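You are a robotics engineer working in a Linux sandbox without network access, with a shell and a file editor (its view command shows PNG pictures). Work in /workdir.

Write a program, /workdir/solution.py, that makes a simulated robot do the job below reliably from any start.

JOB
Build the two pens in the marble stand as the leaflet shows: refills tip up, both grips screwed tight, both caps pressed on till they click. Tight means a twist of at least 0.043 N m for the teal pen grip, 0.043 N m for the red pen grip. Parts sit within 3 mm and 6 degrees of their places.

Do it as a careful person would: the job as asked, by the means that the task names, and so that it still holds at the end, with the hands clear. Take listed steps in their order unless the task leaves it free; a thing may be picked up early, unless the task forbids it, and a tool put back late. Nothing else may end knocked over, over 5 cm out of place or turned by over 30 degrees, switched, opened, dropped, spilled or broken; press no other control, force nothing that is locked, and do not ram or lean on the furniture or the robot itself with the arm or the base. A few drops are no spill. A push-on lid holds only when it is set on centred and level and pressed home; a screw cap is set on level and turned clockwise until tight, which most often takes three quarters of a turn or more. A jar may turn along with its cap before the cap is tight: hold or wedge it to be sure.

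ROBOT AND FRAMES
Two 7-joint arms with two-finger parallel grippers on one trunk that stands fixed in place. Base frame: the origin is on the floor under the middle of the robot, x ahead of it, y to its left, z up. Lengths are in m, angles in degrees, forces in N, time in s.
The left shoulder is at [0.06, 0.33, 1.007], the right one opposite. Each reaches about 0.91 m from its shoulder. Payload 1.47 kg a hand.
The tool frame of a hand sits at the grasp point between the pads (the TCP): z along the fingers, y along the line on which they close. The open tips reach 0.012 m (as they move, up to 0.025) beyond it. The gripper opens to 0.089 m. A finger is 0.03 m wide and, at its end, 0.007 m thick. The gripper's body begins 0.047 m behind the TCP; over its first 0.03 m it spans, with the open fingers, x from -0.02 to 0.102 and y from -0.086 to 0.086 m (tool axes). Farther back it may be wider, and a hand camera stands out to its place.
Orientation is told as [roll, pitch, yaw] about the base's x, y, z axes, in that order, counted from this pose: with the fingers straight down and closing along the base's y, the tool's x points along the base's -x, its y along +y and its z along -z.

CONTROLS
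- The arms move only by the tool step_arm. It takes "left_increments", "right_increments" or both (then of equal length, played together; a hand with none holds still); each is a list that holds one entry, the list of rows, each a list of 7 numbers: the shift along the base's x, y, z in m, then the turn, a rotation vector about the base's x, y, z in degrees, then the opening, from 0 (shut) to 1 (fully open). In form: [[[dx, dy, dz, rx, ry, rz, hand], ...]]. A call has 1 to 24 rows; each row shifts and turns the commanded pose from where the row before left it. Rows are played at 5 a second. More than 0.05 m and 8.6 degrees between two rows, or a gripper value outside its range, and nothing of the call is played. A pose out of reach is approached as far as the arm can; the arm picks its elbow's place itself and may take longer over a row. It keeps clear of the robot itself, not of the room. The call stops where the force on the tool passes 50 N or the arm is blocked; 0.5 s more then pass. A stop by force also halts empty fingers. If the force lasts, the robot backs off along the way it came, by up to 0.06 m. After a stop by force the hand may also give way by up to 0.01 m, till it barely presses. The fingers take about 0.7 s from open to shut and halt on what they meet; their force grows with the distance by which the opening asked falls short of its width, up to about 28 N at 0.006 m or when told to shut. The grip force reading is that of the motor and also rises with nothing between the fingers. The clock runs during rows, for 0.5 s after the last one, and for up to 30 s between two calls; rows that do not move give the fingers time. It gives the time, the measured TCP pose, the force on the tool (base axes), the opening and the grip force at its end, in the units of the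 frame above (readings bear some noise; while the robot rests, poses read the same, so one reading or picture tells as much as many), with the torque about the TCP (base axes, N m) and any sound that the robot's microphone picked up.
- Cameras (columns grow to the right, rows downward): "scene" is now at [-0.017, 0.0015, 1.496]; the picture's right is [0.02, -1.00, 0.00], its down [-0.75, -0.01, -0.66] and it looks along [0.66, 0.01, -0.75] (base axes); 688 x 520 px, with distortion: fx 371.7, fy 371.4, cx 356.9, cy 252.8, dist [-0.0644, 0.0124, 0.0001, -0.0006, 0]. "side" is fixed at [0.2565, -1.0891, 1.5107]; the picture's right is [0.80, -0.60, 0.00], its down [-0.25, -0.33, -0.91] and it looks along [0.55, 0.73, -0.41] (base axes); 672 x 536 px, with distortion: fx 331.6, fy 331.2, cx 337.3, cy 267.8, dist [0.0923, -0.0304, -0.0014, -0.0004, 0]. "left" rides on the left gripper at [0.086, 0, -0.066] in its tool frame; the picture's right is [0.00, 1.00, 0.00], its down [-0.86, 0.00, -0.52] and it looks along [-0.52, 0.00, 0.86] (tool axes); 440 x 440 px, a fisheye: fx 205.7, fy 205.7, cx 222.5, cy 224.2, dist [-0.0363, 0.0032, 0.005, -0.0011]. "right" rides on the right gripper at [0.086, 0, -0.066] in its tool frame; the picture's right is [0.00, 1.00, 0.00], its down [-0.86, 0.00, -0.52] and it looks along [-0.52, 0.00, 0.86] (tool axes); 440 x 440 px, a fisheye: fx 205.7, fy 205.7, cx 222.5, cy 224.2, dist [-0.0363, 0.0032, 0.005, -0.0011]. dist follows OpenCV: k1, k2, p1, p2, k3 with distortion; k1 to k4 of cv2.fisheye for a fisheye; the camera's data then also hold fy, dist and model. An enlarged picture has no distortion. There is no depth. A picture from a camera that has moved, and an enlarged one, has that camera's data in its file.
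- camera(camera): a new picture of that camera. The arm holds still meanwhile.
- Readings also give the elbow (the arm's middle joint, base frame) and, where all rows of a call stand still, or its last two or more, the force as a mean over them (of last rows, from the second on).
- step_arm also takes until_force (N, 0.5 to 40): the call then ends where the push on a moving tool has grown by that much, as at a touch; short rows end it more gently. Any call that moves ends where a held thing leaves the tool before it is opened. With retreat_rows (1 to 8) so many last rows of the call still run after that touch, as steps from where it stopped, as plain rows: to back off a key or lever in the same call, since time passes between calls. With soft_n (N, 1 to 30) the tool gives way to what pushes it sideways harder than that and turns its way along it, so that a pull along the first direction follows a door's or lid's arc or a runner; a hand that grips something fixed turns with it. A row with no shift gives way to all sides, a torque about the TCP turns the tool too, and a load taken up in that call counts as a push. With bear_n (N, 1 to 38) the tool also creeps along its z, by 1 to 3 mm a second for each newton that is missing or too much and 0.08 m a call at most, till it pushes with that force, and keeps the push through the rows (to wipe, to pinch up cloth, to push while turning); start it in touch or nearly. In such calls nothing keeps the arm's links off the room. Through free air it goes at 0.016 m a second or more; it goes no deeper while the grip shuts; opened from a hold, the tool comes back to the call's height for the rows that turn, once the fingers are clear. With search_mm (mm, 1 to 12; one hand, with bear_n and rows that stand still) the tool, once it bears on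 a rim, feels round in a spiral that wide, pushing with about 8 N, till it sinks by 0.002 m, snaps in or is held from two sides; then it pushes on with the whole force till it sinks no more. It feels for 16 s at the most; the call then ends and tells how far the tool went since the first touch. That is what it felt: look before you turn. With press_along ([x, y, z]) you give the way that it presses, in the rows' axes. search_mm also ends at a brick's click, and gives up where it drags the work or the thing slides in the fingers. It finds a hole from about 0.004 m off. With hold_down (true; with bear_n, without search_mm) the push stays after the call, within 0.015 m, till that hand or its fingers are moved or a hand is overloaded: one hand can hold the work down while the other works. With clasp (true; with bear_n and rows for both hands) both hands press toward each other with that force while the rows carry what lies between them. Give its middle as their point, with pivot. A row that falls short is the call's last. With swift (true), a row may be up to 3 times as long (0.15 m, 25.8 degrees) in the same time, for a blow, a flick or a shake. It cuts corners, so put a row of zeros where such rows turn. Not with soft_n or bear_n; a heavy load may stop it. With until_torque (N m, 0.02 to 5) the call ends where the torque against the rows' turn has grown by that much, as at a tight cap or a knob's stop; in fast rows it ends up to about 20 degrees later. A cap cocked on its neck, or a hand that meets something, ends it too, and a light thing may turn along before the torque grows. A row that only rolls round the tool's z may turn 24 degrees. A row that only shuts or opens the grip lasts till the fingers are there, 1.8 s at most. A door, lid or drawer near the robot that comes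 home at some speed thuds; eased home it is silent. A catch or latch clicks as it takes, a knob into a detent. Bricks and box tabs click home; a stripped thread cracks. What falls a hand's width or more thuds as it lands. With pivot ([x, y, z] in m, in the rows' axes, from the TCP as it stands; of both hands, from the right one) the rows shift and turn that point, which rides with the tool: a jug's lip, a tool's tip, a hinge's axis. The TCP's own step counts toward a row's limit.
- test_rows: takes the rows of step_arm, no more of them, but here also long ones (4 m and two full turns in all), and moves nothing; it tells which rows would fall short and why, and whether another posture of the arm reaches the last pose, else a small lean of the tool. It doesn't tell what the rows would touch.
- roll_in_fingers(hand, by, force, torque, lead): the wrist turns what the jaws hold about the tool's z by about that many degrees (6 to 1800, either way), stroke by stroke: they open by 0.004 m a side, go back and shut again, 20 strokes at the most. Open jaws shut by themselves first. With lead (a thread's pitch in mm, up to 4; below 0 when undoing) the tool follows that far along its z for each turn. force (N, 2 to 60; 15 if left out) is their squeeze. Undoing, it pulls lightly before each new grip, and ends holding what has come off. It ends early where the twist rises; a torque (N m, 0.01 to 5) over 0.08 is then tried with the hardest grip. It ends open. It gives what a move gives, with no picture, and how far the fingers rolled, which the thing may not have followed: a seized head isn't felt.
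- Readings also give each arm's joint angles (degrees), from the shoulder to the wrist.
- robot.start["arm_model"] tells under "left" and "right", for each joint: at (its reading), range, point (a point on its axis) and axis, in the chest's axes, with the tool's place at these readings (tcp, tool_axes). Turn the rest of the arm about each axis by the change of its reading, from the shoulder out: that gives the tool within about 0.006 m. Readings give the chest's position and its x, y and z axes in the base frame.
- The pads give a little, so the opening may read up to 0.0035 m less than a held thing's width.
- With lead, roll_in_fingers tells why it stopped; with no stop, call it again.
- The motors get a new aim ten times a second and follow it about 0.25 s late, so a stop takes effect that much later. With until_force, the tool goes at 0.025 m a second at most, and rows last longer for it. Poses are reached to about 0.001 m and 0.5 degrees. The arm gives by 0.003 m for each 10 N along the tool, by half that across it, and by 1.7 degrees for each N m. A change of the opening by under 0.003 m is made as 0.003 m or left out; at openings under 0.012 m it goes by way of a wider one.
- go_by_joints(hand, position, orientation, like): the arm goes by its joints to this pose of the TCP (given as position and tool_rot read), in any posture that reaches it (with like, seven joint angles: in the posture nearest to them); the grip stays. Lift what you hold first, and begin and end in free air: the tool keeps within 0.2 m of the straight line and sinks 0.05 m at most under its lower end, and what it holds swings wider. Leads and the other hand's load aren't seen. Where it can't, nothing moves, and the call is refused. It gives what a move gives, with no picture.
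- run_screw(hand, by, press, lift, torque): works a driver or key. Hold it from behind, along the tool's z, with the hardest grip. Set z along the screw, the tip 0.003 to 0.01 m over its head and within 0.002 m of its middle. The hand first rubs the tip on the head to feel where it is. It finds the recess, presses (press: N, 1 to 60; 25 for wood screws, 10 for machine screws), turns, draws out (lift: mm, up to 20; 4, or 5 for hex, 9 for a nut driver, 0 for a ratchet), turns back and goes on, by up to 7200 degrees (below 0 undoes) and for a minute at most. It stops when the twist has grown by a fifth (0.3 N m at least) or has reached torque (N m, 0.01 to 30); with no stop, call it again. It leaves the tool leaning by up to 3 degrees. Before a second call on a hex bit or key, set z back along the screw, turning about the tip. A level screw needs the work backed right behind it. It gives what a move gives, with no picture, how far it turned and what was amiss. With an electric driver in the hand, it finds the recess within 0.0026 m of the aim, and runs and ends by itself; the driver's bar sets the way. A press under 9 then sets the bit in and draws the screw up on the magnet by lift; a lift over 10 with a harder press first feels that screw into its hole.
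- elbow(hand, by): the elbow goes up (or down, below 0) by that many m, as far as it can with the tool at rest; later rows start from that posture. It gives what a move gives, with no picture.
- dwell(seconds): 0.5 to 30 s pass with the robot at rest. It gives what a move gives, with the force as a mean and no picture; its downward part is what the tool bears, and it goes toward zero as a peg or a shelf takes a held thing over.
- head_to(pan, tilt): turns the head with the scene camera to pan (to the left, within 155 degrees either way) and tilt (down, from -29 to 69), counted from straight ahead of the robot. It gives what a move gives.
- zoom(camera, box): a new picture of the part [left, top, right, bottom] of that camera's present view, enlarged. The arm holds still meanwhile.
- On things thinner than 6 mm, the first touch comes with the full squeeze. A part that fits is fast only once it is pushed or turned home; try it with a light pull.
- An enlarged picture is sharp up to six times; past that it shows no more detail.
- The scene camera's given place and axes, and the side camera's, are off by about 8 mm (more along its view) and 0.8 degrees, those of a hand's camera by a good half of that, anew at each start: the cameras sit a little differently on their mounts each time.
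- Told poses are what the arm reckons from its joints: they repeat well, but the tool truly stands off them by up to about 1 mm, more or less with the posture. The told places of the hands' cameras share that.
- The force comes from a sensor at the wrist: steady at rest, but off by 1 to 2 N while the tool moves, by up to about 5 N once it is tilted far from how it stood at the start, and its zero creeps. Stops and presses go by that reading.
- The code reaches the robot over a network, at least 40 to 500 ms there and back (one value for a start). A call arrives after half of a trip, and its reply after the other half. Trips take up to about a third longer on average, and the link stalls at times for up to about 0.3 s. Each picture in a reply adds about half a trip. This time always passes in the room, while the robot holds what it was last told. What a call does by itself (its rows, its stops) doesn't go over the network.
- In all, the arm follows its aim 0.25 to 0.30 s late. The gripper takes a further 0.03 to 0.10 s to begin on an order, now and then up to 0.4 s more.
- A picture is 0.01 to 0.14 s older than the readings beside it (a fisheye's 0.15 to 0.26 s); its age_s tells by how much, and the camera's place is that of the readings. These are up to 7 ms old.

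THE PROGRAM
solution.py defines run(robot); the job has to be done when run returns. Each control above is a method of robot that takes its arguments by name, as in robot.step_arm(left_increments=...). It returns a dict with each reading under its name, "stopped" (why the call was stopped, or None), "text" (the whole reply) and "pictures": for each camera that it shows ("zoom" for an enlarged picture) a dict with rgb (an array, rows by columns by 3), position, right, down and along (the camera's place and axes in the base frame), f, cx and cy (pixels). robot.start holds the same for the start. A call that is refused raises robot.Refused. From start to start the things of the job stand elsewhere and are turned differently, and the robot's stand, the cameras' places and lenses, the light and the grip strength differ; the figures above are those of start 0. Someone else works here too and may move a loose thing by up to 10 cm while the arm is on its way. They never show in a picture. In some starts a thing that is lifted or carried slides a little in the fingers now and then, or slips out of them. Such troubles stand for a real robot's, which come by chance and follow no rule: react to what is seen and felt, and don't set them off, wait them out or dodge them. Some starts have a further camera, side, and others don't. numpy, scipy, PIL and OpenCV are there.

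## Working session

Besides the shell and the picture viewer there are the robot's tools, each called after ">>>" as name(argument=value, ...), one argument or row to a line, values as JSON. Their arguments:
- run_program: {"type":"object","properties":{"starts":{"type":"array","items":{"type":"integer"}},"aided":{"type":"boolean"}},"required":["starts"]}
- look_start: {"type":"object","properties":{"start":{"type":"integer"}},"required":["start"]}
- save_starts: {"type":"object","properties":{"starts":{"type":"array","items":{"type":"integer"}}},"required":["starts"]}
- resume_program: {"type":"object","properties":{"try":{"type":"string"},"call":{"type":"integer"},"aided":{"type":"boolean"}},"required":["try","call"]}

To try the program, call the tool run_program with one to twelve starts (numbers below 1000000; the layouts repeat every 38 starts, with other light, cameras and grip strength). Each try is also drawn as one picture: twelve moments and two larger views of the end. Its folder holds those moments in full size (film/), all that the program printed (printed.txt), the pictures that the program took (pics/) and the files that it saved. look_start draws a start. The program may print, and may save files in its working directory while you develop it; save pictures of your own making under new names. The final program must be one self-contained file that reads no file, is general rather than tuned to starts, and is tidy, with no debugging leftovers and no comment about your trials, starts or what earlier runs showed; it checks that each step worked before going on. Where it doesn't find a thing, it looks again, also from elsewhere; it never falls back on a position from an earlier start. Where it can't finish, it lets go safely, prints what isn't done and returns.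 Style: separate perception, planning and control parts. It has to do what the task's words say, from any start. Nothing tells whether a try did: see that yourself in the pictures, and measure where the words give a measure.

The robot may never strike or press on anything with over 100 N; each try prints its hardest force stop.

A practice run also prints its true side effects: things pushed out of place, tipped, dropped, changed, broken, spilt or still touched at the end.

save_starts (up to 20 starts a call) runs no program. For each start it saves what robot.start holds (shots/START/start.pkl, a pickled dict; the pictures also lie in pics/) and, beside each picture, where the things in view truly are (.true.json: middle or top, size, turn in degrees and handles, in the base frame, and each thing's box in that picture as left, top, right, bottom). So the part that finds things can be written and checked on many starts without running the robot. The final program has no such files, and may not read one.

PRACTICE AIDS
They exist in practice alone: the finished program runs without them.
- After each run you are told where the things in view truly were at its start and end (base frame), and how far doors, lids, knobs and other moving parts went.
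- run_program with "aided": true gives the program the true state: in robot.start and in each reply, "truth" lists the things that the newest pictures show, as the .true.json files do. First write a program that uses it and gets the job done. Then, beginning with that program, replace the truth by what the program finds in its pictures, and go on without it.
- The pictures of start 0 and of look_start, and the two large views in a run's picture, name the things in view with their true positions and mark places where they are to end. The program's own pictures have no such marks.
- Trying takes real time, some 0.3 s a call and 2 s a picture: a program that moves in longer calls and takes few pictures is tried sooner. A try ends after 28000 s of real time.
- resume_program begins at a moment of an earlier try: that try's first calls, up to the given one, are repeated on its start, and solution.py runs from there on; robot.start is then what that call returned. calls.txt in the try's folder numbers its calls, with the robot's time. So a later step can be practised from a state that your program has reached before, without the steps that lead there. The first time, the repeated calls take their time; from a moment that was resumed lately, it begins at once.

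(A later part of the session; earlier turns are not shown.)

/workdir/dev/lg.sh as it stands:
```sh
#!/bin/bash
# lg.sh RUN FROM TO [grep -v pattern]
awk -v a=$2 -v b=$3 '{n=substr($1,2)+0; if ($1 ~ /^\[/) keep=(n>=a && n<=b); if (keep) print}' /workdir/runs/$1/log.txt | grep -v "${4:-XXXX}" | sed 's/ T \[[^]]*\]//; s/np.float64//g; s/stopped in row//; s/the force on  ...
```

```bash
cd /workdir; grep -n "stopped'" runs/046_start375/log.txt | grep -v "changed by as much\|torque" | cut -c1-330; n=$(grep "stopped'" runs/046_start375/log.txt | grep -v "changed by as much\|torque" | head -1 | sed -E 's/^\[([0-9]+).*/\1/'); W=170 dev/lg.sh 046_start375 $((n-8)) $((n+5)) ' fit[0-9]' | sed 's/ q \[[^]]*\]//'
```

```text
264:[94 187]    . l 3 {'bear_n': 8, 'search_mm': 1.5, 'press_along': [0, 0, -1]} [722.3, 78.6, 849.5] F [0.1, -0.3, 1.0] T [0.02, 0.06, 0.01] op 0.0168 q [22, 41, 1, 86, -16, 34, 34] {'stopped': 'stopped in row 3 (left hand): it sank and bears again, or is held from two sides; the commanded pose is now th', 'the left tool went s
410:[190 368]    . r 2  [718.2, 79.1, 872.4] F [-0.5, 0.7, 1.0] T [-0.08, -0.05, -0.05] op 0.0179 q [22, 49, 14, 74, -15, 28, 3] {'stopped': 'stopped in row 1 (right hand): the force on the tool passed its limit at 50 N (the readings are from after the', 'stops so far': '1, the hardest at 50 N'}
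[86 173]    . l 11  [700.3,80.3,891.5] F [0.1,0.0,0.2] op 0.0168 
[88 173] << find_in_hand ([699.2,80.4,840.2],'guess',[699.1,80.3,843.5],[('teal pen barrel',[699.0,81.0,839.0],-91.0,1)])
[89 176]    . l 4  [721.8,79.3,895.3] F [0.1,0.0,0.2] op 0.0168 
[90 178]    . l 3 {'until_force': 3} [722.2,79.0,884.2] F [0.0,0.0,0.5] op 0.0168 
[91 179]    . l 19 {'until_force': 3} [721.7,79.4,877.7] F [-0.5,0.2,0.6] op 0.0168 {'stopped': ' 5 (left hand): FORCE
[92 180]    . l 16 {'until_force': 3} [722.0,79.4,878.1] F [-0.8,0.2,0.5] op 0.0168 {'stopped': ' 3 (left hand): FORCE
[93 182]    . l 16 {'until_force': 8} [722.1,79.4,878.5] F [-0.1,-0.2,0.5] op 0.0168 {'stopped': ' 5 (left hand): FORCE
[94 187]    . l 3 {'bear_n': 8,'search_mm': 1.5,'press_along': [0,0,-1]} [722.3,78.6,849.5] F [0.1,-0.3,1.0] op 0.0168 {'stopped': ' 3 (left hand
[95 188]    . l 2 {'until_force': 3} [722.4,78.6,849.5] F [0.1,-0.1,0.9] op 0.0168 {'stopped': ' 2 (left hand): FORCE
[96 189]    . l 2  [722.4,78.6,849.5] F [0.1,-0.1,0.6] op 0.0313 
[97 192]    . l 12  [527.8,104.6,930.6] F [0.4,0.0,0.6] op 0.0313 
[98 192] << find_on_pen ((0.07),[('teal pen barrel',[720.0,80.0,796.0],-90.0,0)])
[98 192] >> fit barrel red
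[98 192] << plan_pick ('left','tilt',22,'held',[-36.5,0.0,89.0],'gap',0.007,'az',2)
[98 192] >> approach left
[99 195]    . l 8  [721.5,239.4,930.2] F [0.1,0.1,0.2] op 0.034 
```

```bash
cd /workdir; W=170 dev/lg.sh 046_start379 420 433 ' fit[0-9]' | sed 's/ q \[[^]]*\]//' | grep -v "^      "; grep -E "plan_pick|plan_shift|'stand'" runs/046_start379/log.txt | tail -9 | cut -c1-230;  W=170 dev/lg.sh 046_start379 469 474 ' fit[0-9]' | sed 's/ q \[[^]]*\]//'
```

```text
[420 921] << find_on_pen ((0.3),[('red pen grip',[720.0,-110.0,856.0],-129.0,0),('red pen barrel',[720.0,-110.0,796.0],-151.0,0)])
[420 921] >> fit cap teal
[420 921] << plan_pick ('right','tilt',62,'held',[-14.6,0.0,33.1],'gap',0.007,'az',-169)
[420 921] >> approach right
[421 927]    . r 24  [736.3,-291.4,948.0] F [0.1,0.2,0.7] op 0.0331 
[422 929]    . r 2  [743.8,-297.7,947.0] F [0.4,0.3,0.3] op 0.0331 
[423 929] << refind ([747.3,-296.5,748.6],[('teal pen cap',[748.0,-297.0,748.0],99.0,90)])
[424 932]    . r 7  [741.8,-297.6,797.8] F [0.0,0.1,0.5] op 0.0331 
[425 934]    . r 2  [743.6,-295.7,798.1] F [0.2,0.3,0.7] op 0.0331 
[426 934] << refind ([747.5,-296.4,748.7],[('teal pen cap',[748.0,-297.0,748.0],99.0,90)])
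[426 934] << still_possible False
[426 934] << plan_pick ('right','tilt',62,'held',[-23.5,0.0,37.8],'gap',0.007,'az',-171)
[426 934] >> approach right
[427 938]    . r 9  [733.3,-296.8,946.5] F [0.4,-0.2,0.3] op 0.0331 
[428 938] << refind ([747.6,-296.5,748.7],[('teal pen cap',[748.0,-297.0,748.0],99.0,90)])
[429 942]    . r 7  [734.0,-297.8,797.8] F [0.3,0.1,1.3] op 0.0331 
[430 942] << refind ([747.6,-296.6,749.1],[('teal pen cap',[748.0,-297.0,748.0],99.0,90)])
[430 942] << still_possible True
[430 942] >> take right
[431 944]    . r 2  [733.7,-297.5,798.7] F [0.0,0.3,0.7] op 0.0331 
[432 946]    . r 6 {'until_force': 3} [733.7,-297.9,780.8] F [-0.2,-0.3,1.0] op 0.0331 {'stopped': ' 6 (right hand): FORCE
[433 948]    . r 2  [733.5,-297.5,782.8] F [-0.1,0.0,0.5] op 0.0331 
[433 948] !!! Trouble with getting the teal pen's cap put in place: the fingers met something beside the cap.
[433 948] >> recover  
[420 921] << plan_pick ('right', 'tilt', 62, 'held', [-14.6, 0.0, 33.1], 'gap', 0.007, 'az', -169)
[426 934] << plan_pick ('right', 'tilt', 62, 'held', [-23.5, 0.0, 37.8], 'gap', 0.007, 'az', -171)
      [('stand', [719.9, -65.6, 740.1], 0.2), ('leaflet', [819.4, -41.6, 740.1], -2.1), ('rack', [625.8, 135.8, 740.1], -19.0)]
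[459 1006] << plan_pick ('right', 'tilt', 62, 'held', [-10.2, 0.0, 30.8], 'gap', 0.007, 'az', -170)
[467 1028] << plan_pick ('right', 'tilt', 54, 'held', [-7.1, 0.0, 32.9], 'gap', 0.007, 'az', -171)
      [('stand', [719.9, -65.6, 740.1], 0.2), ('leaflet', [818.4, -41.2, 740.1], -1.8), ('rack', [625.9, 135.2, 740.1], -19.0), ('board', [696.2, -231.9, 740.1], -9.6)]
[497 1098] << plan_pick ('right', 'tilt', 62, 'held', [2.6, 0.0, 28.2], 'gap', 0.007, 'az', -169)
[504 1118] << plan_pick ('right', 'tilt', 54, 'held', [4.1, 0.0, 29.3], 'gap', 0.007, 'az', -171)
[560 1240] << plan_pick ('right', 'tilt', 78, 'held', [-25.8, -0.0, 26.5], 'gap', 0.007, 'az', -25)
[469 1032] << refind ([747.5,-296.6,748.7],[('teal pen cap',[748.0,-297.0,748.0],99.0,90)])
[470 1036]    . r 7  [745.9,-296.6,797.7] F [-0.3,-0.2,1.1] op 0.0331 
[471 1036] << refind ([747.3,-296.5,748.7],[('teal pen cap',[748.0,-297.0,748.0],99.0,90)])
[471 1036] << still_possible True
[471 1036] >> take right
[472 1039]    . r 2  [745.8,-296.6,797.8] F [-0.3,-0.1,0.9] op 0.0331 
[473 1041]    . r 6 {'until_force': 3} [746.2,-296.0,778.5] F [-0.3,0.2,0.6] op 0.0331 {'stopped': ' 6 (right hand): FORCE
[474 1043]    . r 2  [746.8,-296.3,781.6] F [-0.1,-0.1,0.5] op 0.0331 
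[474 1043] !!! Trouble with getting the teal pen's cap put in place: the fingers met something beside the cap.
[474 1043] >> recover  
```

```bash
cd /workdir && ls && dev/lg.sh 046_start375 180 195
```

```text
__pycache__
dev
pics
runs
shots
solution.py
src
start0
truthlib.py
[180 344]    . r 7  [666.1,184.7,889.1] F [0.0,0.6,-0.2] op 0.006 q [32,53,14,63,-18,36,11] 
[180 344] >> insert teal
[181 349]    . r 24  [683.7,65.9,983.9] F [-0.4,0.6,0.0] op 0.006 q [19,34,17,80,-13,38,3] 
[182 351]    . r 3  [701.6,65.7,984.2] F [-0.2,0.3,0.0] op 0.006 q [20,38,17,74,-13,40,2] 
[183 352]    . r 3  [701.7,65.6,975.2] F [-0.2,0.4,-0.3] op 0.006 q [20,38,17,75,-13,39,2] 
[185 352]   fit190 REFILL q0.78 [703.8,65.2,858.5] d [-0.2,-0.6,0.0] ax [0.3,0.9,57.3] yaw -0.1 [184,185]
[185 352]   fit191 REFILL q0.76 [706.1,66.9,874.1] d [2.0,1.1,15.6] ax [-0.7,0.1,57.3] yaw -0.1 [184,185]
[185 352] << find_in_hand ([704.2,66.1,921.5],'guess',[703.7,66.1,921.4],[('pen refill',[703.0,66.0,921.0],-90.0,1)])
[185 352]   fit192 BARREL_TOP q0.94 [720.8,79.4,748.5] d [0.2,0.1,0.0] ax [0.0,0.0,57.3] yaw -0.9 [184]
[186 355]    . r 4  [718.9,78.0,975.0] F [-0.1,0.4,-0.5] op 0.006 q [21,43,16,67,-13,40,2] 
[187 356]    . r 3 {'until_force': 3} [718.6,78.4,963.6] F [0.0,0.7,-0.1] op 0.006 q [21,44,16,68,-13,39,2] 
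[188 362]    . r 24 {'until_force': 3} [718.7,78.4,915.9] F [0.0,0.4,-0.1] op 0.006 q [21,46,15,72,-14,33,2] 
[189 367]    . r 22 {'until_force': 3} [718.4,78.7,872.5] F [-0.1,0.5,2.2] op 0.006 q [22,49,14,74,-15,28,3] 
[190 368]    . r 2  [718.2,79.1,872.4] F [-0.5,0.7,1.0] op 0.0179 q [22,49,14,74,-15,28,3] {'stopped': ' 1 (right hand): the force on the tool passed its limit at 50 N (the readings are from after the','stops s
[191 372]    . r 10  [548.9,54.3,930.3] F [-0.2,0.4,0.0] op 0.0179 q [21,16,18,117,-13,19,9] {'stops so far': '1,the hardest at 50 N'}
[192 372]   fit193 BARREL_TOP q0.95 [721.5,78.8,748.5] d [0.9,-0.4,0.0] ax [0.0,0.0,57.3] yaw -0.2 [192]
[192 372]   fit194 REFILL q0.72 [721.5,78.6,752.2] d [-0.0,-0.2,-4.3] ax [0.0,0.0,57.3] yaw -0.2 [192]
[192 372] << find_on_pen ((-1.34),[('pen refill',[720.0,79.0,816.0],-98.0,0)])
[192 372] >> fit refill red
[192 372] << plan_pick ('left','tilt',22,'held',[-44.4,0.0,108.1],'gap',0.007,'az',-10)
[192 372] >> approach left
[193 378]    . r 24  [371.4,-426.7,1119.3] F [-0.1,0.1,0.0] op 0.0179 q [-9,-40,-5,130,-4,77,4] {'stops so far': '1,the hardest at 50 N'}
[194 379]    . r 2  [358.8,-458.9,1119.5] F [0.0,0.2,0.0] op 0.0179 q [-12,-40,-7,129,-6,78,6] {'stops so far': '1,the hardest at 50 N'}
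[195 380]    . r 2  [361.6,-459.9,1119.5] F [-0.1,0.3,-0.1] op 0.0179 q [-12,-39,-7,128,-6,78,6] {'stops so far': '1,the hardest at 50 N'}
```

```bash
cd /workdir && wc -l src/* && cat src/70_control.py
```

```text
    19 src/00_head.py
   144 src/10_geometry.py
   207 src/20_shapes.py
   126 src/25_world.py
   263 src/30_vision.py
   338 src/40_survey.py
   102 src/45_closeup.py
    72 src/50_kinematics.py
   435 src/60_planning.py
   169 src/70_control.py
   268 src/75_workshop.py
   328 src/80_job.py
  2471 total


# ======================================================================================
# Control: one hand with its camera
# ======================================================================================

class Link:
    """The robot and its latest readings."""

    def __init__(self, robot):
        self.robot = robot
        self.readings = robot.start

    def call(self, control, **arguments):
        try:
            reply = getattr(self.robot, control)(**arguments)
        except self.robot.Refused as refusal:
            raise Trouble(f'{control} was refused: {refusal}') from refusal
        if 'left_position' in reply:
            self.readings = reply
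        return reply


class Hand:
    """Moves one arm and takes pictures with its camera. `aim` mirrors the commanded pose."""

    def __init__(self, link, side):
        self.link, self.side = link, side
        self.arm = ArmModel(link.readings, side)
        self.lens = link.readings['pictures'][side]
        self.correction = Pose(np.zeros(3))     # of the camera's place on its mount
        self.offset = np.zeros(3)               # makes its readings agree with the other hand's
        self.aim = self.pose
        self.asked = self.opening

    def reading(self, name):
        return np.array(self.link.readings[f'{self.side}_{name}'], float)

    @property
    def pose(self):
        return Pose(self.reading('position') + self.offset, axes_from_told(self.reading('tool_rot')))

    @property
    def opening(self):
        return float(self.reading('opening'))

    @property
    def force(self):
        return self.reading('contact_force')

    @property
    def wound_up(self):
        """Whether the upper arm or the forearm has turned over, toward the end of its range."""
        return abs(self.reading('joint angles')[[2, 4]]).max() > 90

    def play(self, poses, **options):
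        """Plays poses as rows, with the opening last asked for, and gives the last reply."""
        for first in range(0, len(poses), 24):
            line = [self.aim, *poses[first:first + 24]]
            rows = [[*map(float, b.p - a.p), *map(float, turn_vector(b.R @ a.R.T)), min(self.asked / FULL_OPENING, 1.0)]
                    for a, b in zip(line[:-1], line[1:])]
            reply = self.link.call('step_arm', **{f'{self.side}_increments': [rows]}, **options)
            self.aim = self.pose if 'bear_n' in options else self.nearest_on(line) if reply['stopped'] else line[-1]
            if reply['stopped']:
                break
        return reply

    def nearest_on(self, line):
        """The pose along a line of poses that lies nearest to the tool."""
        poses = [a.toward(b, share) for a, b in zip(line[:-1], line[1:]) for share in np.linspace(0, 1, 11)]
        return min(poses, key=lambda pose: np.hypot(*(np.array(pose.gap(self.pose)) * [1, 0.001])))

    def cut(self, poses, pace):
        """Straight stretches through poses, cut into steps of at most a pace, and turns to match."""
        steps, last, spin = [], self.aim, min(320 * pace, 8.0)
        for pose in poses:
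            distance, angle = last.gap(pose)
            count = int(np.ceil(max(distance / pace, angle / spin, 1e-6)))
            steps += [last.toward(pose, (k + 1) / count) for k in range(count)]
            last = pose
        return steps

    def move(self, *poses, pace=0.025):
        """Moves through free air."""
        reply = self.play(self.cut(poses + poses[-1:], pace))
        if not reply['stopped'] and not self.pose.near(poses[-1], 0.0015, 0.7):
            self.aim = self.pose
            reply = self.play(self.cut(poses[-1:] * 2, pace))
        if reply['stopped'] or not self.pose.near(poses[-1], 0.005, 2.5):
            self.aim = self.pose
            raise Trouble(f"the {self.side} hand did not arrive: {reply['stopped'] or 'it fell short'}")

    def follow(self, legs, pace=0.04):
        """Moves along the legs of a route, and pauses at its corners so as not to cut them."""
        poses = []
        for leg in legs:
            if not leg[0].near(leg[-1], 0.0005, 0.2):
                poses += leg[1:] + leg[-1:]
        if poses:
            self.move(*poses[:-1], pace=pace)

    def settle(self, goal, tolerance=0.0005):
        """Nudges the tool toward a goal while it reads more than a level tolerance off."""
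        for _ in range(2):
            miss = goal.p - self.pose.p
            if np.hypot(*miss[:2]) > tolerance or abs(miss[2]) > 0.001:
                self.play([self.aim.shifted(0.7 * miss)] * 2)

    def feel_down(self, depth, force, pace=0.002):
        """Goes down by a depth unless it meets a force first; tells whether it met one."""
        return bool(self.play(self.cut([self.aim.shifted(-depth * UP)], pace), until_force=force)['stopped'])

    def search_down(self, width):
        """Feels round in a spiral for the hole that the held part has just missed."""
        self.play([self.aim] * 3, bear_n=8, search_mm=1000 * width, press_along=[0, 0, -1])

    def wipe(self, shift):
        """Moves level while it bears lightly on what it touches."""
        self.play([self.aim] * 3 + self.cut([self.aim.shifted(shift)], 0.003), bear_n=4, press_along=[0, 0, -1])

    def push(self, limit):
        """Pushes straight down, harder and harder up to a force, until a click is heard; tells whether it was."""
        start, zero, clicked = self.pose, self.force[2], False
        for _ in range(20):
            drift = (self.pose.p - start.p) * [1, 1, 0]
            reply = self.play(self.cut([self.aim.shifted(-0.0025 * UP - drift)] * 2, 0.001))
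            clicked = bool(reply.get('heard'))
            if clicked or reply['stopped'] or self.force[2] - zero > limit or self.pose.p[2] < start.p[2] - 0.012:
                break
        self.play(self.cut([start], 0.005))
        return clicked

    def grip(self, opening):
        self.asked = opening
        self.play([self.aim] * 2)

    def raise_elbow(self):
        """Brings the elbow back up, as it wanders with the moves; not while a roll holds it aside."""
        posture, elbow = self.arm.posture(self.pose), self.reading('elbow')
        if posture.roll < 45 and np.linalg.norm(posture.elbow - elbow) > 0.07:
            with contextlib.suppress(Trouble):
                self.link.call('elbow', hand=self.side, by=float(posture.elbow[2] - elbow[2] + 0.01))

    def swing_to(self, pose, joints):
        """Goes to a pose by the joints, to take up a new posture."""
        self.link.call('go_by_joints', hand=self.side, position=(pose.p - self.offset).tolist(),
                       orientation=told_from_axes(pose.R), like=[float(q) for q in joints])
        self.aim = self.pose

    def fisheye_pixels(self, points):
        local = (self.pose @ CAMERA_MOUNT @ self.correction).inverse(points)
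        off_axis = np.hypot(local[:, 0], local[:, 1]) + 1e-9
        angle = np.arctan2(off_axis, local[:, 2])
        bent = angle * (1 + sum(k * angle ** (2 * n + 2) for n, k in enumerate(self.lens['dist'])))
        return np.array([self.lens['cx'], self.lens['cy']]) + local[:, :2] * (self.lens['f'] * bent / off_axis)[:, None]

    def look(self, points, margin=0.012):
        """An enlarged picture that shows these points with a margin round them."""
        points = np.atleast_2d(points)
        pixels = self.fisheye_pixels(np.vstack([points + margin * d for d in np.vstack([np.eye(3), -np.eye(3)])]))
        size = np.array(self.lens['rgb'].shape[1::-1])
        half = float(np.clip(np.ptp(pixels, axis=0).max() / 2, 34, 130))
        middle = np.clip((pixels.min(axis=0) + pixels.max(axis=0)) / 2, half, size - half)
        box = [int(round(v)) for v in (*(middle - half), *(middle + half))]
        picture = self.link.call('zoom', camera=self.side, box=box)['pictures']['zoom']
        axes = Rotation.from_matrix(np.array([picture['right'], picture['down'], picture['along']]).T).as_matrix()
        camera = Pose(picture['position'] + self.offset, axes).toward(self.pose @ CAMERA_MOUNT, 0.5)
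        return View(picture['rgb'], picture['f'], (picture['cx'], picture['cy']), camera @ self.correction,
                    camera @ CAMERA_MOUNT.inverse, self.opening)
```

```bash
cd /workdir && cat src/75_workshop.py
```

```text
# ======================================================================================
# Control: both hands at the table
# ======================================================================================

TABLE_GUESS = 0.74          # only starts the search; the height is measured on the stand
LOOKOUTS = ((-0.15, 0.16, 0.32), (-0.07, 0.22, 0.30), (-0.24, 0.13, 0.28))      # from the stand, to either side
HIGH = 1.12                 # at this height the hands clear everything on the tables


@dataclass
class Load:
    """A part in a hand."""
    hand: Hand
    part: Part
    held: Pose              # its pose in the tool frame
    width: float            # the opening read when it was gripped


class Workshop:
    """Moves the hands about the table, looks at it, and takes things up and puts them down."""

    def __init__(self, robot):
        link = Link(robot)
        self.hands = {side: Hand(link, side) for side in SIDES}
        self.arms = [hand.arm for hand in self.hands.values()]
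        self.scene = Scene()
        self.load = None
        self.lookouts = itertools.cycle(LOOKOUTS)

    def outline(self, hand):
        """Points of what a hand holds, in its tool frame."""
        return [self.load.held(self.load.part.kind.shape.skin)] if self.load and self.load.hand is hand else []

    def travel(self, hand, goal, opening=None):
        """Goes over the things to a pose; the fingers take a new opening on the way, once aloft."""
        opening = hand.asked if opening is None else opening
        load = self.outline(hand)
        up, across, down = route(self.scene, hand.arm, hand.aim, goal, max(hand.asked, opening), load)
        pace = 0.012 if load else 0.04
        if abs(opening - hand.asked) < 0.001:
            hand.follow([up, across], pace)
        else:
            hand.follow([up])
            hand.asked = opening
            hand.follow([across])
            if abs(hand.opening - opening) > 0.002:
                hand.grip(opening)
        hand.raise_elbow()
        hand.follow([down], pace)

    def parking(self, hand):
        return in_plane(hand.arm, [0.36, 0.46 * np.sign(hand.arm.shoulder[1]), HIGH], 12)

    def take_over(self, side):
        """Gets the other hand out of the way and gives this one."""
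        other = self.hands[SIDES[side == 'left']]
        if other.pose.gap(self.parking(other))[0] > 0.02:
            self.travel(other, self.parking(other))
        return self.hands[side]

    def get_ready(self, hands):
        """Raises hands and brings their arms into a posture with the elbows up."""
        for hand in hands:
            with contextlib.suppress(Trouble):
                hand.follow([climb(hand.arm, hand.aim, hand.arm.within_reach(hand.aim.raised_to(HIGH + 0.01)))])
        waiting = sorted(hands, key=lambda hand: abs(hand.pose.p[1]))
        for (x, y), hand in itertools.product(((0.45, 0.30), (0.48, 0.22), (0.42, 0.40)), list(waiting)):
            pose = in_plane(hand.arm, [x, y * np.sign(hand.arm.shoulder[1]), HIGH + 0.01], 15)
            if hand in waiting and hand.pose.p[2] > HIGH - 0.02:
                with contextlib.suppress(Trouble):
                    hand.swing_to(pose, [hand.arm.bearing(pose.p), -20, 0, 115, 0, 70, 0])
                    waiting.remove(hand)
        for hand in waiting:
            hand.move(*traverse(hand.arm, hand.aim, self.parking(hand))[1:], pace=0.04)

    def unwind(self):
        self.get_ready([hand for hand in self.hands.values() if hand.wound_up])

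    def overhead(self, hand, low, high, table):
        """An overhead view of a stretch of the table, from where the hand is."""
        ys = np.linspace(low[1], high[1], 1 + round((high[1] - low[1]) / 0.3))
        tiles = [hand.look([(x, y, table) for x in (low[0], high[0]) for y in pair], 0.008)
                 for pair in zip(ys[:-1], ys[1:])]
        return overhead_view(tiles, low, high, table)

    def find_stand(self):
        """Looks for the stand with either hand, from several places."""
        for (x, y), hand in itertools.product(((0.50, 0.17), (0.58, 0.25), (0.42, 0.14)), self.hands.values()):
            pose = hand.arm.within_reach(in_plane(hand.arm, [x, y * np.sign(hand.arm.shoulder[1]), HIGH], 15))
            hand.move(*traverse(hand.arm, hand.aim, pose)[1:], pace=0.04)
            self.scene.stand = find_stand([self.overhead(hand, (0.45, -0.33), (0.95, 0.33), TABLE_GUESS)], TABLE_GUESS)
            if self.scene.stand:
                return
        raise Trouble('the stand was not found')

    def feel_height(self, hand, point):
        """The height at which the shut finger tips meet a surface near a point; None if they don't."""
        tool = plan_touch([hand.arm], point)[1]
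        hand.move(tool.shifted(0.006 * UP))
        hand.settle(tool.shifted(0.006 * UP))
        return point[2] + hand.pose.p[2] - tool.p[2] if hand.feel_down(0.012, 2, pace=0.001) else None

    def feel_stand(self, hand, middle):
        """The height of the stand's top, felt in front of its middle."""
        point = middle - 0.02 * self.scene.stand.R[:, 0]
        above = plan_touch([hand.arm], point)[1].shifted(0.02 * UP)
        self.travel(hand, above, 0.0)
        height = self.feel_height(hand, point)
        self.travel(hand, aloft(self.scene, hand.arm, above, FULL_OPENING), FULL_OPENING)
        if not height:
            raise Trouble(f'the {hand.side} hand did not feel the stand')
        return height

    def calibrate(self, hand):
        """Finds how a hand's camera sits on its mount; gives the stand's pose as that hand sees it."""
        scene, fits = self.scene, ([], [])
        hand.correction = Pose(np.zeros(3))
        top = scene.stand.at(STAND_TOP)
        for tilt, roll, back in ((30, 0, 0.02), (18, 55, 0.02), (8, 0, 0.06), (18, -55, 0.02), (45, 0, 0.02)):
            pose = in_plane(hand.arm, top - back * level(hand.arm.bearing(top)), tilt, roll)
            self.travel(hand, aloft(scene, hand.arm, pose, FULL_OPENING))
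            view = hand.look([scene.stand(place + STAND_TOP * UP) for place in SOCKET_PLACES.values()], 0.035)
            for found, fit in zip(fits, find_sockets(view, scene.stand)):
                found += [fit] if fit.quality > 0.7 else []
        if min(map(len, fits)) < 3:
            raise Trouble(f'the {hand.side} camera did not see the sockets')
        middle = np.mean(calibrate_camera(fits)[1], axis=0)
        correction, (teal, red), scatter = calibrate_camera(fits, self.feel_stand(hand, middle))
        if scatter > 4 or abs(apart(teal, red) - apart(*SOCKET_PLACES.values())) > 0.002:
            raise Trouble(f'the views of the {hand.side} camera do not agree')
        hand.correction = correction
        return upright((teal + red) / 2 - STAND_TOP * UP, heading(teal - red) - 90)

    def calibrate_both(self):
        """Calibrates both cameras, and makes both hands agree on the stand's place."""
        seen = {}
        for side in SIDES:
            self.scene.stand = seen[side] = self.calibrate(self.take_over(side))
        if seen['left'].gap(seen['right'])[0] > 0.005:
            raise Trouble("the hands do not agree on the stand's place")
        self.scene.stand = seen['left'].toward(seen['right'], 0.5)
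        for side, hand in self.hands.items():
            hand.offset = self.scene.stand.p - seen[side].p
            hand.aim = hand.aim.shifted(hand.offset)

    def close_up(self, place, reach):
        hands = sorted(self.hands.values(), key=lambda hand: apart(hand.pose.p, place))
        return [hand.look(place, reach) for hand in hands]

    def survey(self):
        """Looks over the whole table with both hands; from other places while parts are missing."""
        scene = self.scene
        for x, y, height in itertools.islice(self.lookouts, len(LOOKOUTS)):
            for hand in sorted(self.hands.values(), key=lambda hand: abs(hand.pose.p[1])):
                point = scene.stand([x, y * np.sign(hand.arm.shoulder[1]), height])
                point[1] = np.sign(hand.arm.shoulder[1]) * max(np.sign(hand.arm.shoulder[1]) * point[1], 0.08)
                self.travel(hand, aloft(scene, hand.arm, in_plane(hand.arm, point, 18), hand.asked, self.outline(hand)))
            low, high = scene.stand.p[:2] + (-0.26, -0.31), scene.stand.p[:2] + (0.24, 0.36)
            views = [self.overhead(hand, low, high, scene.table) for hand in self.hands.values()]
            scene.in_hand = [self.load.part] if self.load else []
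            survey(scene, views, self.close_up)
            if all(scene.missing(kind) <= 0 for kind in KINDS):
                return

    def refind(self, hand, part, span):
        pose = refind(hand.look(part.skin, span + 0.006), self.scene, part, span)
        if not pose:
            raise Trouble(f'the {part.kind.name} is not where it was')
        part.pose = pose

    def hover(self, hand, tool, part, opening):
        """The pose above a grasp at which the finger tips clear the part."""
        tips = tool(box_corners(gripper_boxes(opening)[:1]))[:, 2].min()
        return hand.arm.within_reach(tool.shifted(UP * (part.skin[:, 2].max() + 0.012 - tips)), 0.004)

    def approach(self, pick):
        """Looks at a part from above and from close by; tells whether the pick still holds good."""
        hand, part = self.take_over(pick.side), pick.part
        self.travel(hand, aloft(self.scene, hand.arm, pick.tool, pick.opening), pick.opening)
        self.refind(hand, part, 0.008)
        hand.follow([climb(hand.arm, self.hover(hand, pick.tool, part, pick.opening), hand.aim)[::-1]])
        self.refind(hand, part, 0.003)
        return still_possible(self.scene, hand.arm, pick)

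    def take(self, pick):
        """Grips the part that the hand has approached, and lifts it a little."""
        hand, part = self.hands[pick.side], pick.part
        self.scene.failed_grasps.append(pick.tool)
        self.lower_fingers(hand, pick)
        tool = hand.pose
        hand.grip(0)
        if not part.kind.widths[0] - 0.004 < hand.opening < pick.width + 0.002:
            hand.grip(pick.opening)
            raise Trouble(f'the fingers did not close on the {part.kind.name}')
        held = tool.inverse @ part.pose
        self.load = Load(hand, part, held.shifted(-EY * held.at(part.kind.shape.length / 2)[1]), hand.opening)
        self.scene.loose.remove(part)
        self.scene.failed_grasps.pop()
        hand.move(hand.aim.shifted(0.025 * UP), pace=0.005)
        self.check_load()

    def lower_fingers(self, hand, pick):
        """Brings the open fingers down round a part; round a low one until they touch what it lies on."""
        tool = pick.tool
        above = self.hover(hand, tool, pick.part, pick.opening)
        hand.move(above)
        tips = tool(box_corners(gripper_boxes(pick.opening)[:1]))[:, 2].min()
        touching = tips - self.scene.support(pick.part.middle) < 0.0025
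        met = hand.feel_down(above.p[2] - tool.p[2] - 0.004, 3, pace=0.004)
        if not met:
            hand.settle(tool.shifted(0.004 * UP))
            met = hand.feel_down(0.008 if touching else 0.004, 3, pace=0.001)
        if met:
            closing_drop = max(tip_reach(pick.width) - tip_reach(pick.opening), 0)
            hand.move(hand.aim.shifted((TIP_HEIGHT + closing_drop) * UP))
        if hand.pose.p[2] > tool.p[2] + 0.0025:
            raise Trouble(f'the fingers met something beside the {pick.part.kind.name}')

    def check_load(self):
        if self.load.hand.opening < self.load.width - 0.0035:
            name, self.load = self.load.part.kind.name, None
            raise Trouble(f'the {name} slipped out of the fingers')

    def measure_load(self, mouth):
        """Sees how the load sits in the fingers; gives the view, which also shows a point below it."""
        self.check_load()
        load, length = self.load, self.load.part.kind.shape.length
        guess = load.hand.pose @ load.held
        views = [load.hand.look([guess.p, guess.at(min(length, CAP.length)), mouth], 0.018)]
        if length > CAP.length:
            views.append(load.hand.look([guess.p, guess.at(length)], 0.016))
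        pose = find_in_hand(views, load.part.kind, views[0].tool @ load.held, self.scene.solids())
        if not pose:
            raise Trouble('it is not seen in the fingers')
        load.held = views[0].tool.inverse @ pose
        return views[0]

    def let_go(self, opening):
        """Opens the fingers and gives the part that they held."""
        load, self.load = self.load, None
        load.part.pose = load.hand.pose @ load.held
        load.hand.grip(opening)
        return load.part

    def put_down(self, rest):
        """Sets the load down on the table in a pose."""
        load = self.load
        self.travel(load.hand, (rest @ load.held.inverse).shifted(0.03 * UP))
        self.check_load()
        load.hand.feel_down(0.045, 3, pace=0.004)
        self.let_go(load.width + 0.016).pose = rest
        self.scene.loose.append(load.part)

    def drag(self, side, tool, shift):
        """Sets the shut finger tips lightly on a part and draws it along."""
        hand = self.take_over(side)
        self.travel(hand, tool.shifted(0.015 * UP), 0.0)
        if hand.feel_down(0.022, 3):
            hand.wipe(shift)

    def inspect(self, hand, colour, low, high):
        """Yields slanting views of a stretch of a pen, each from another side."""
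        ends = [self.scene.in_pen(colour, height).p for height in (low, high)]
        for tool in viewpoints(self.scene, hand.arm, np.mean(ends, axis=0), hand.asked)[:3]:
            self.travel(hand, tool)
            yield hand.look(ends, 0.02)
```

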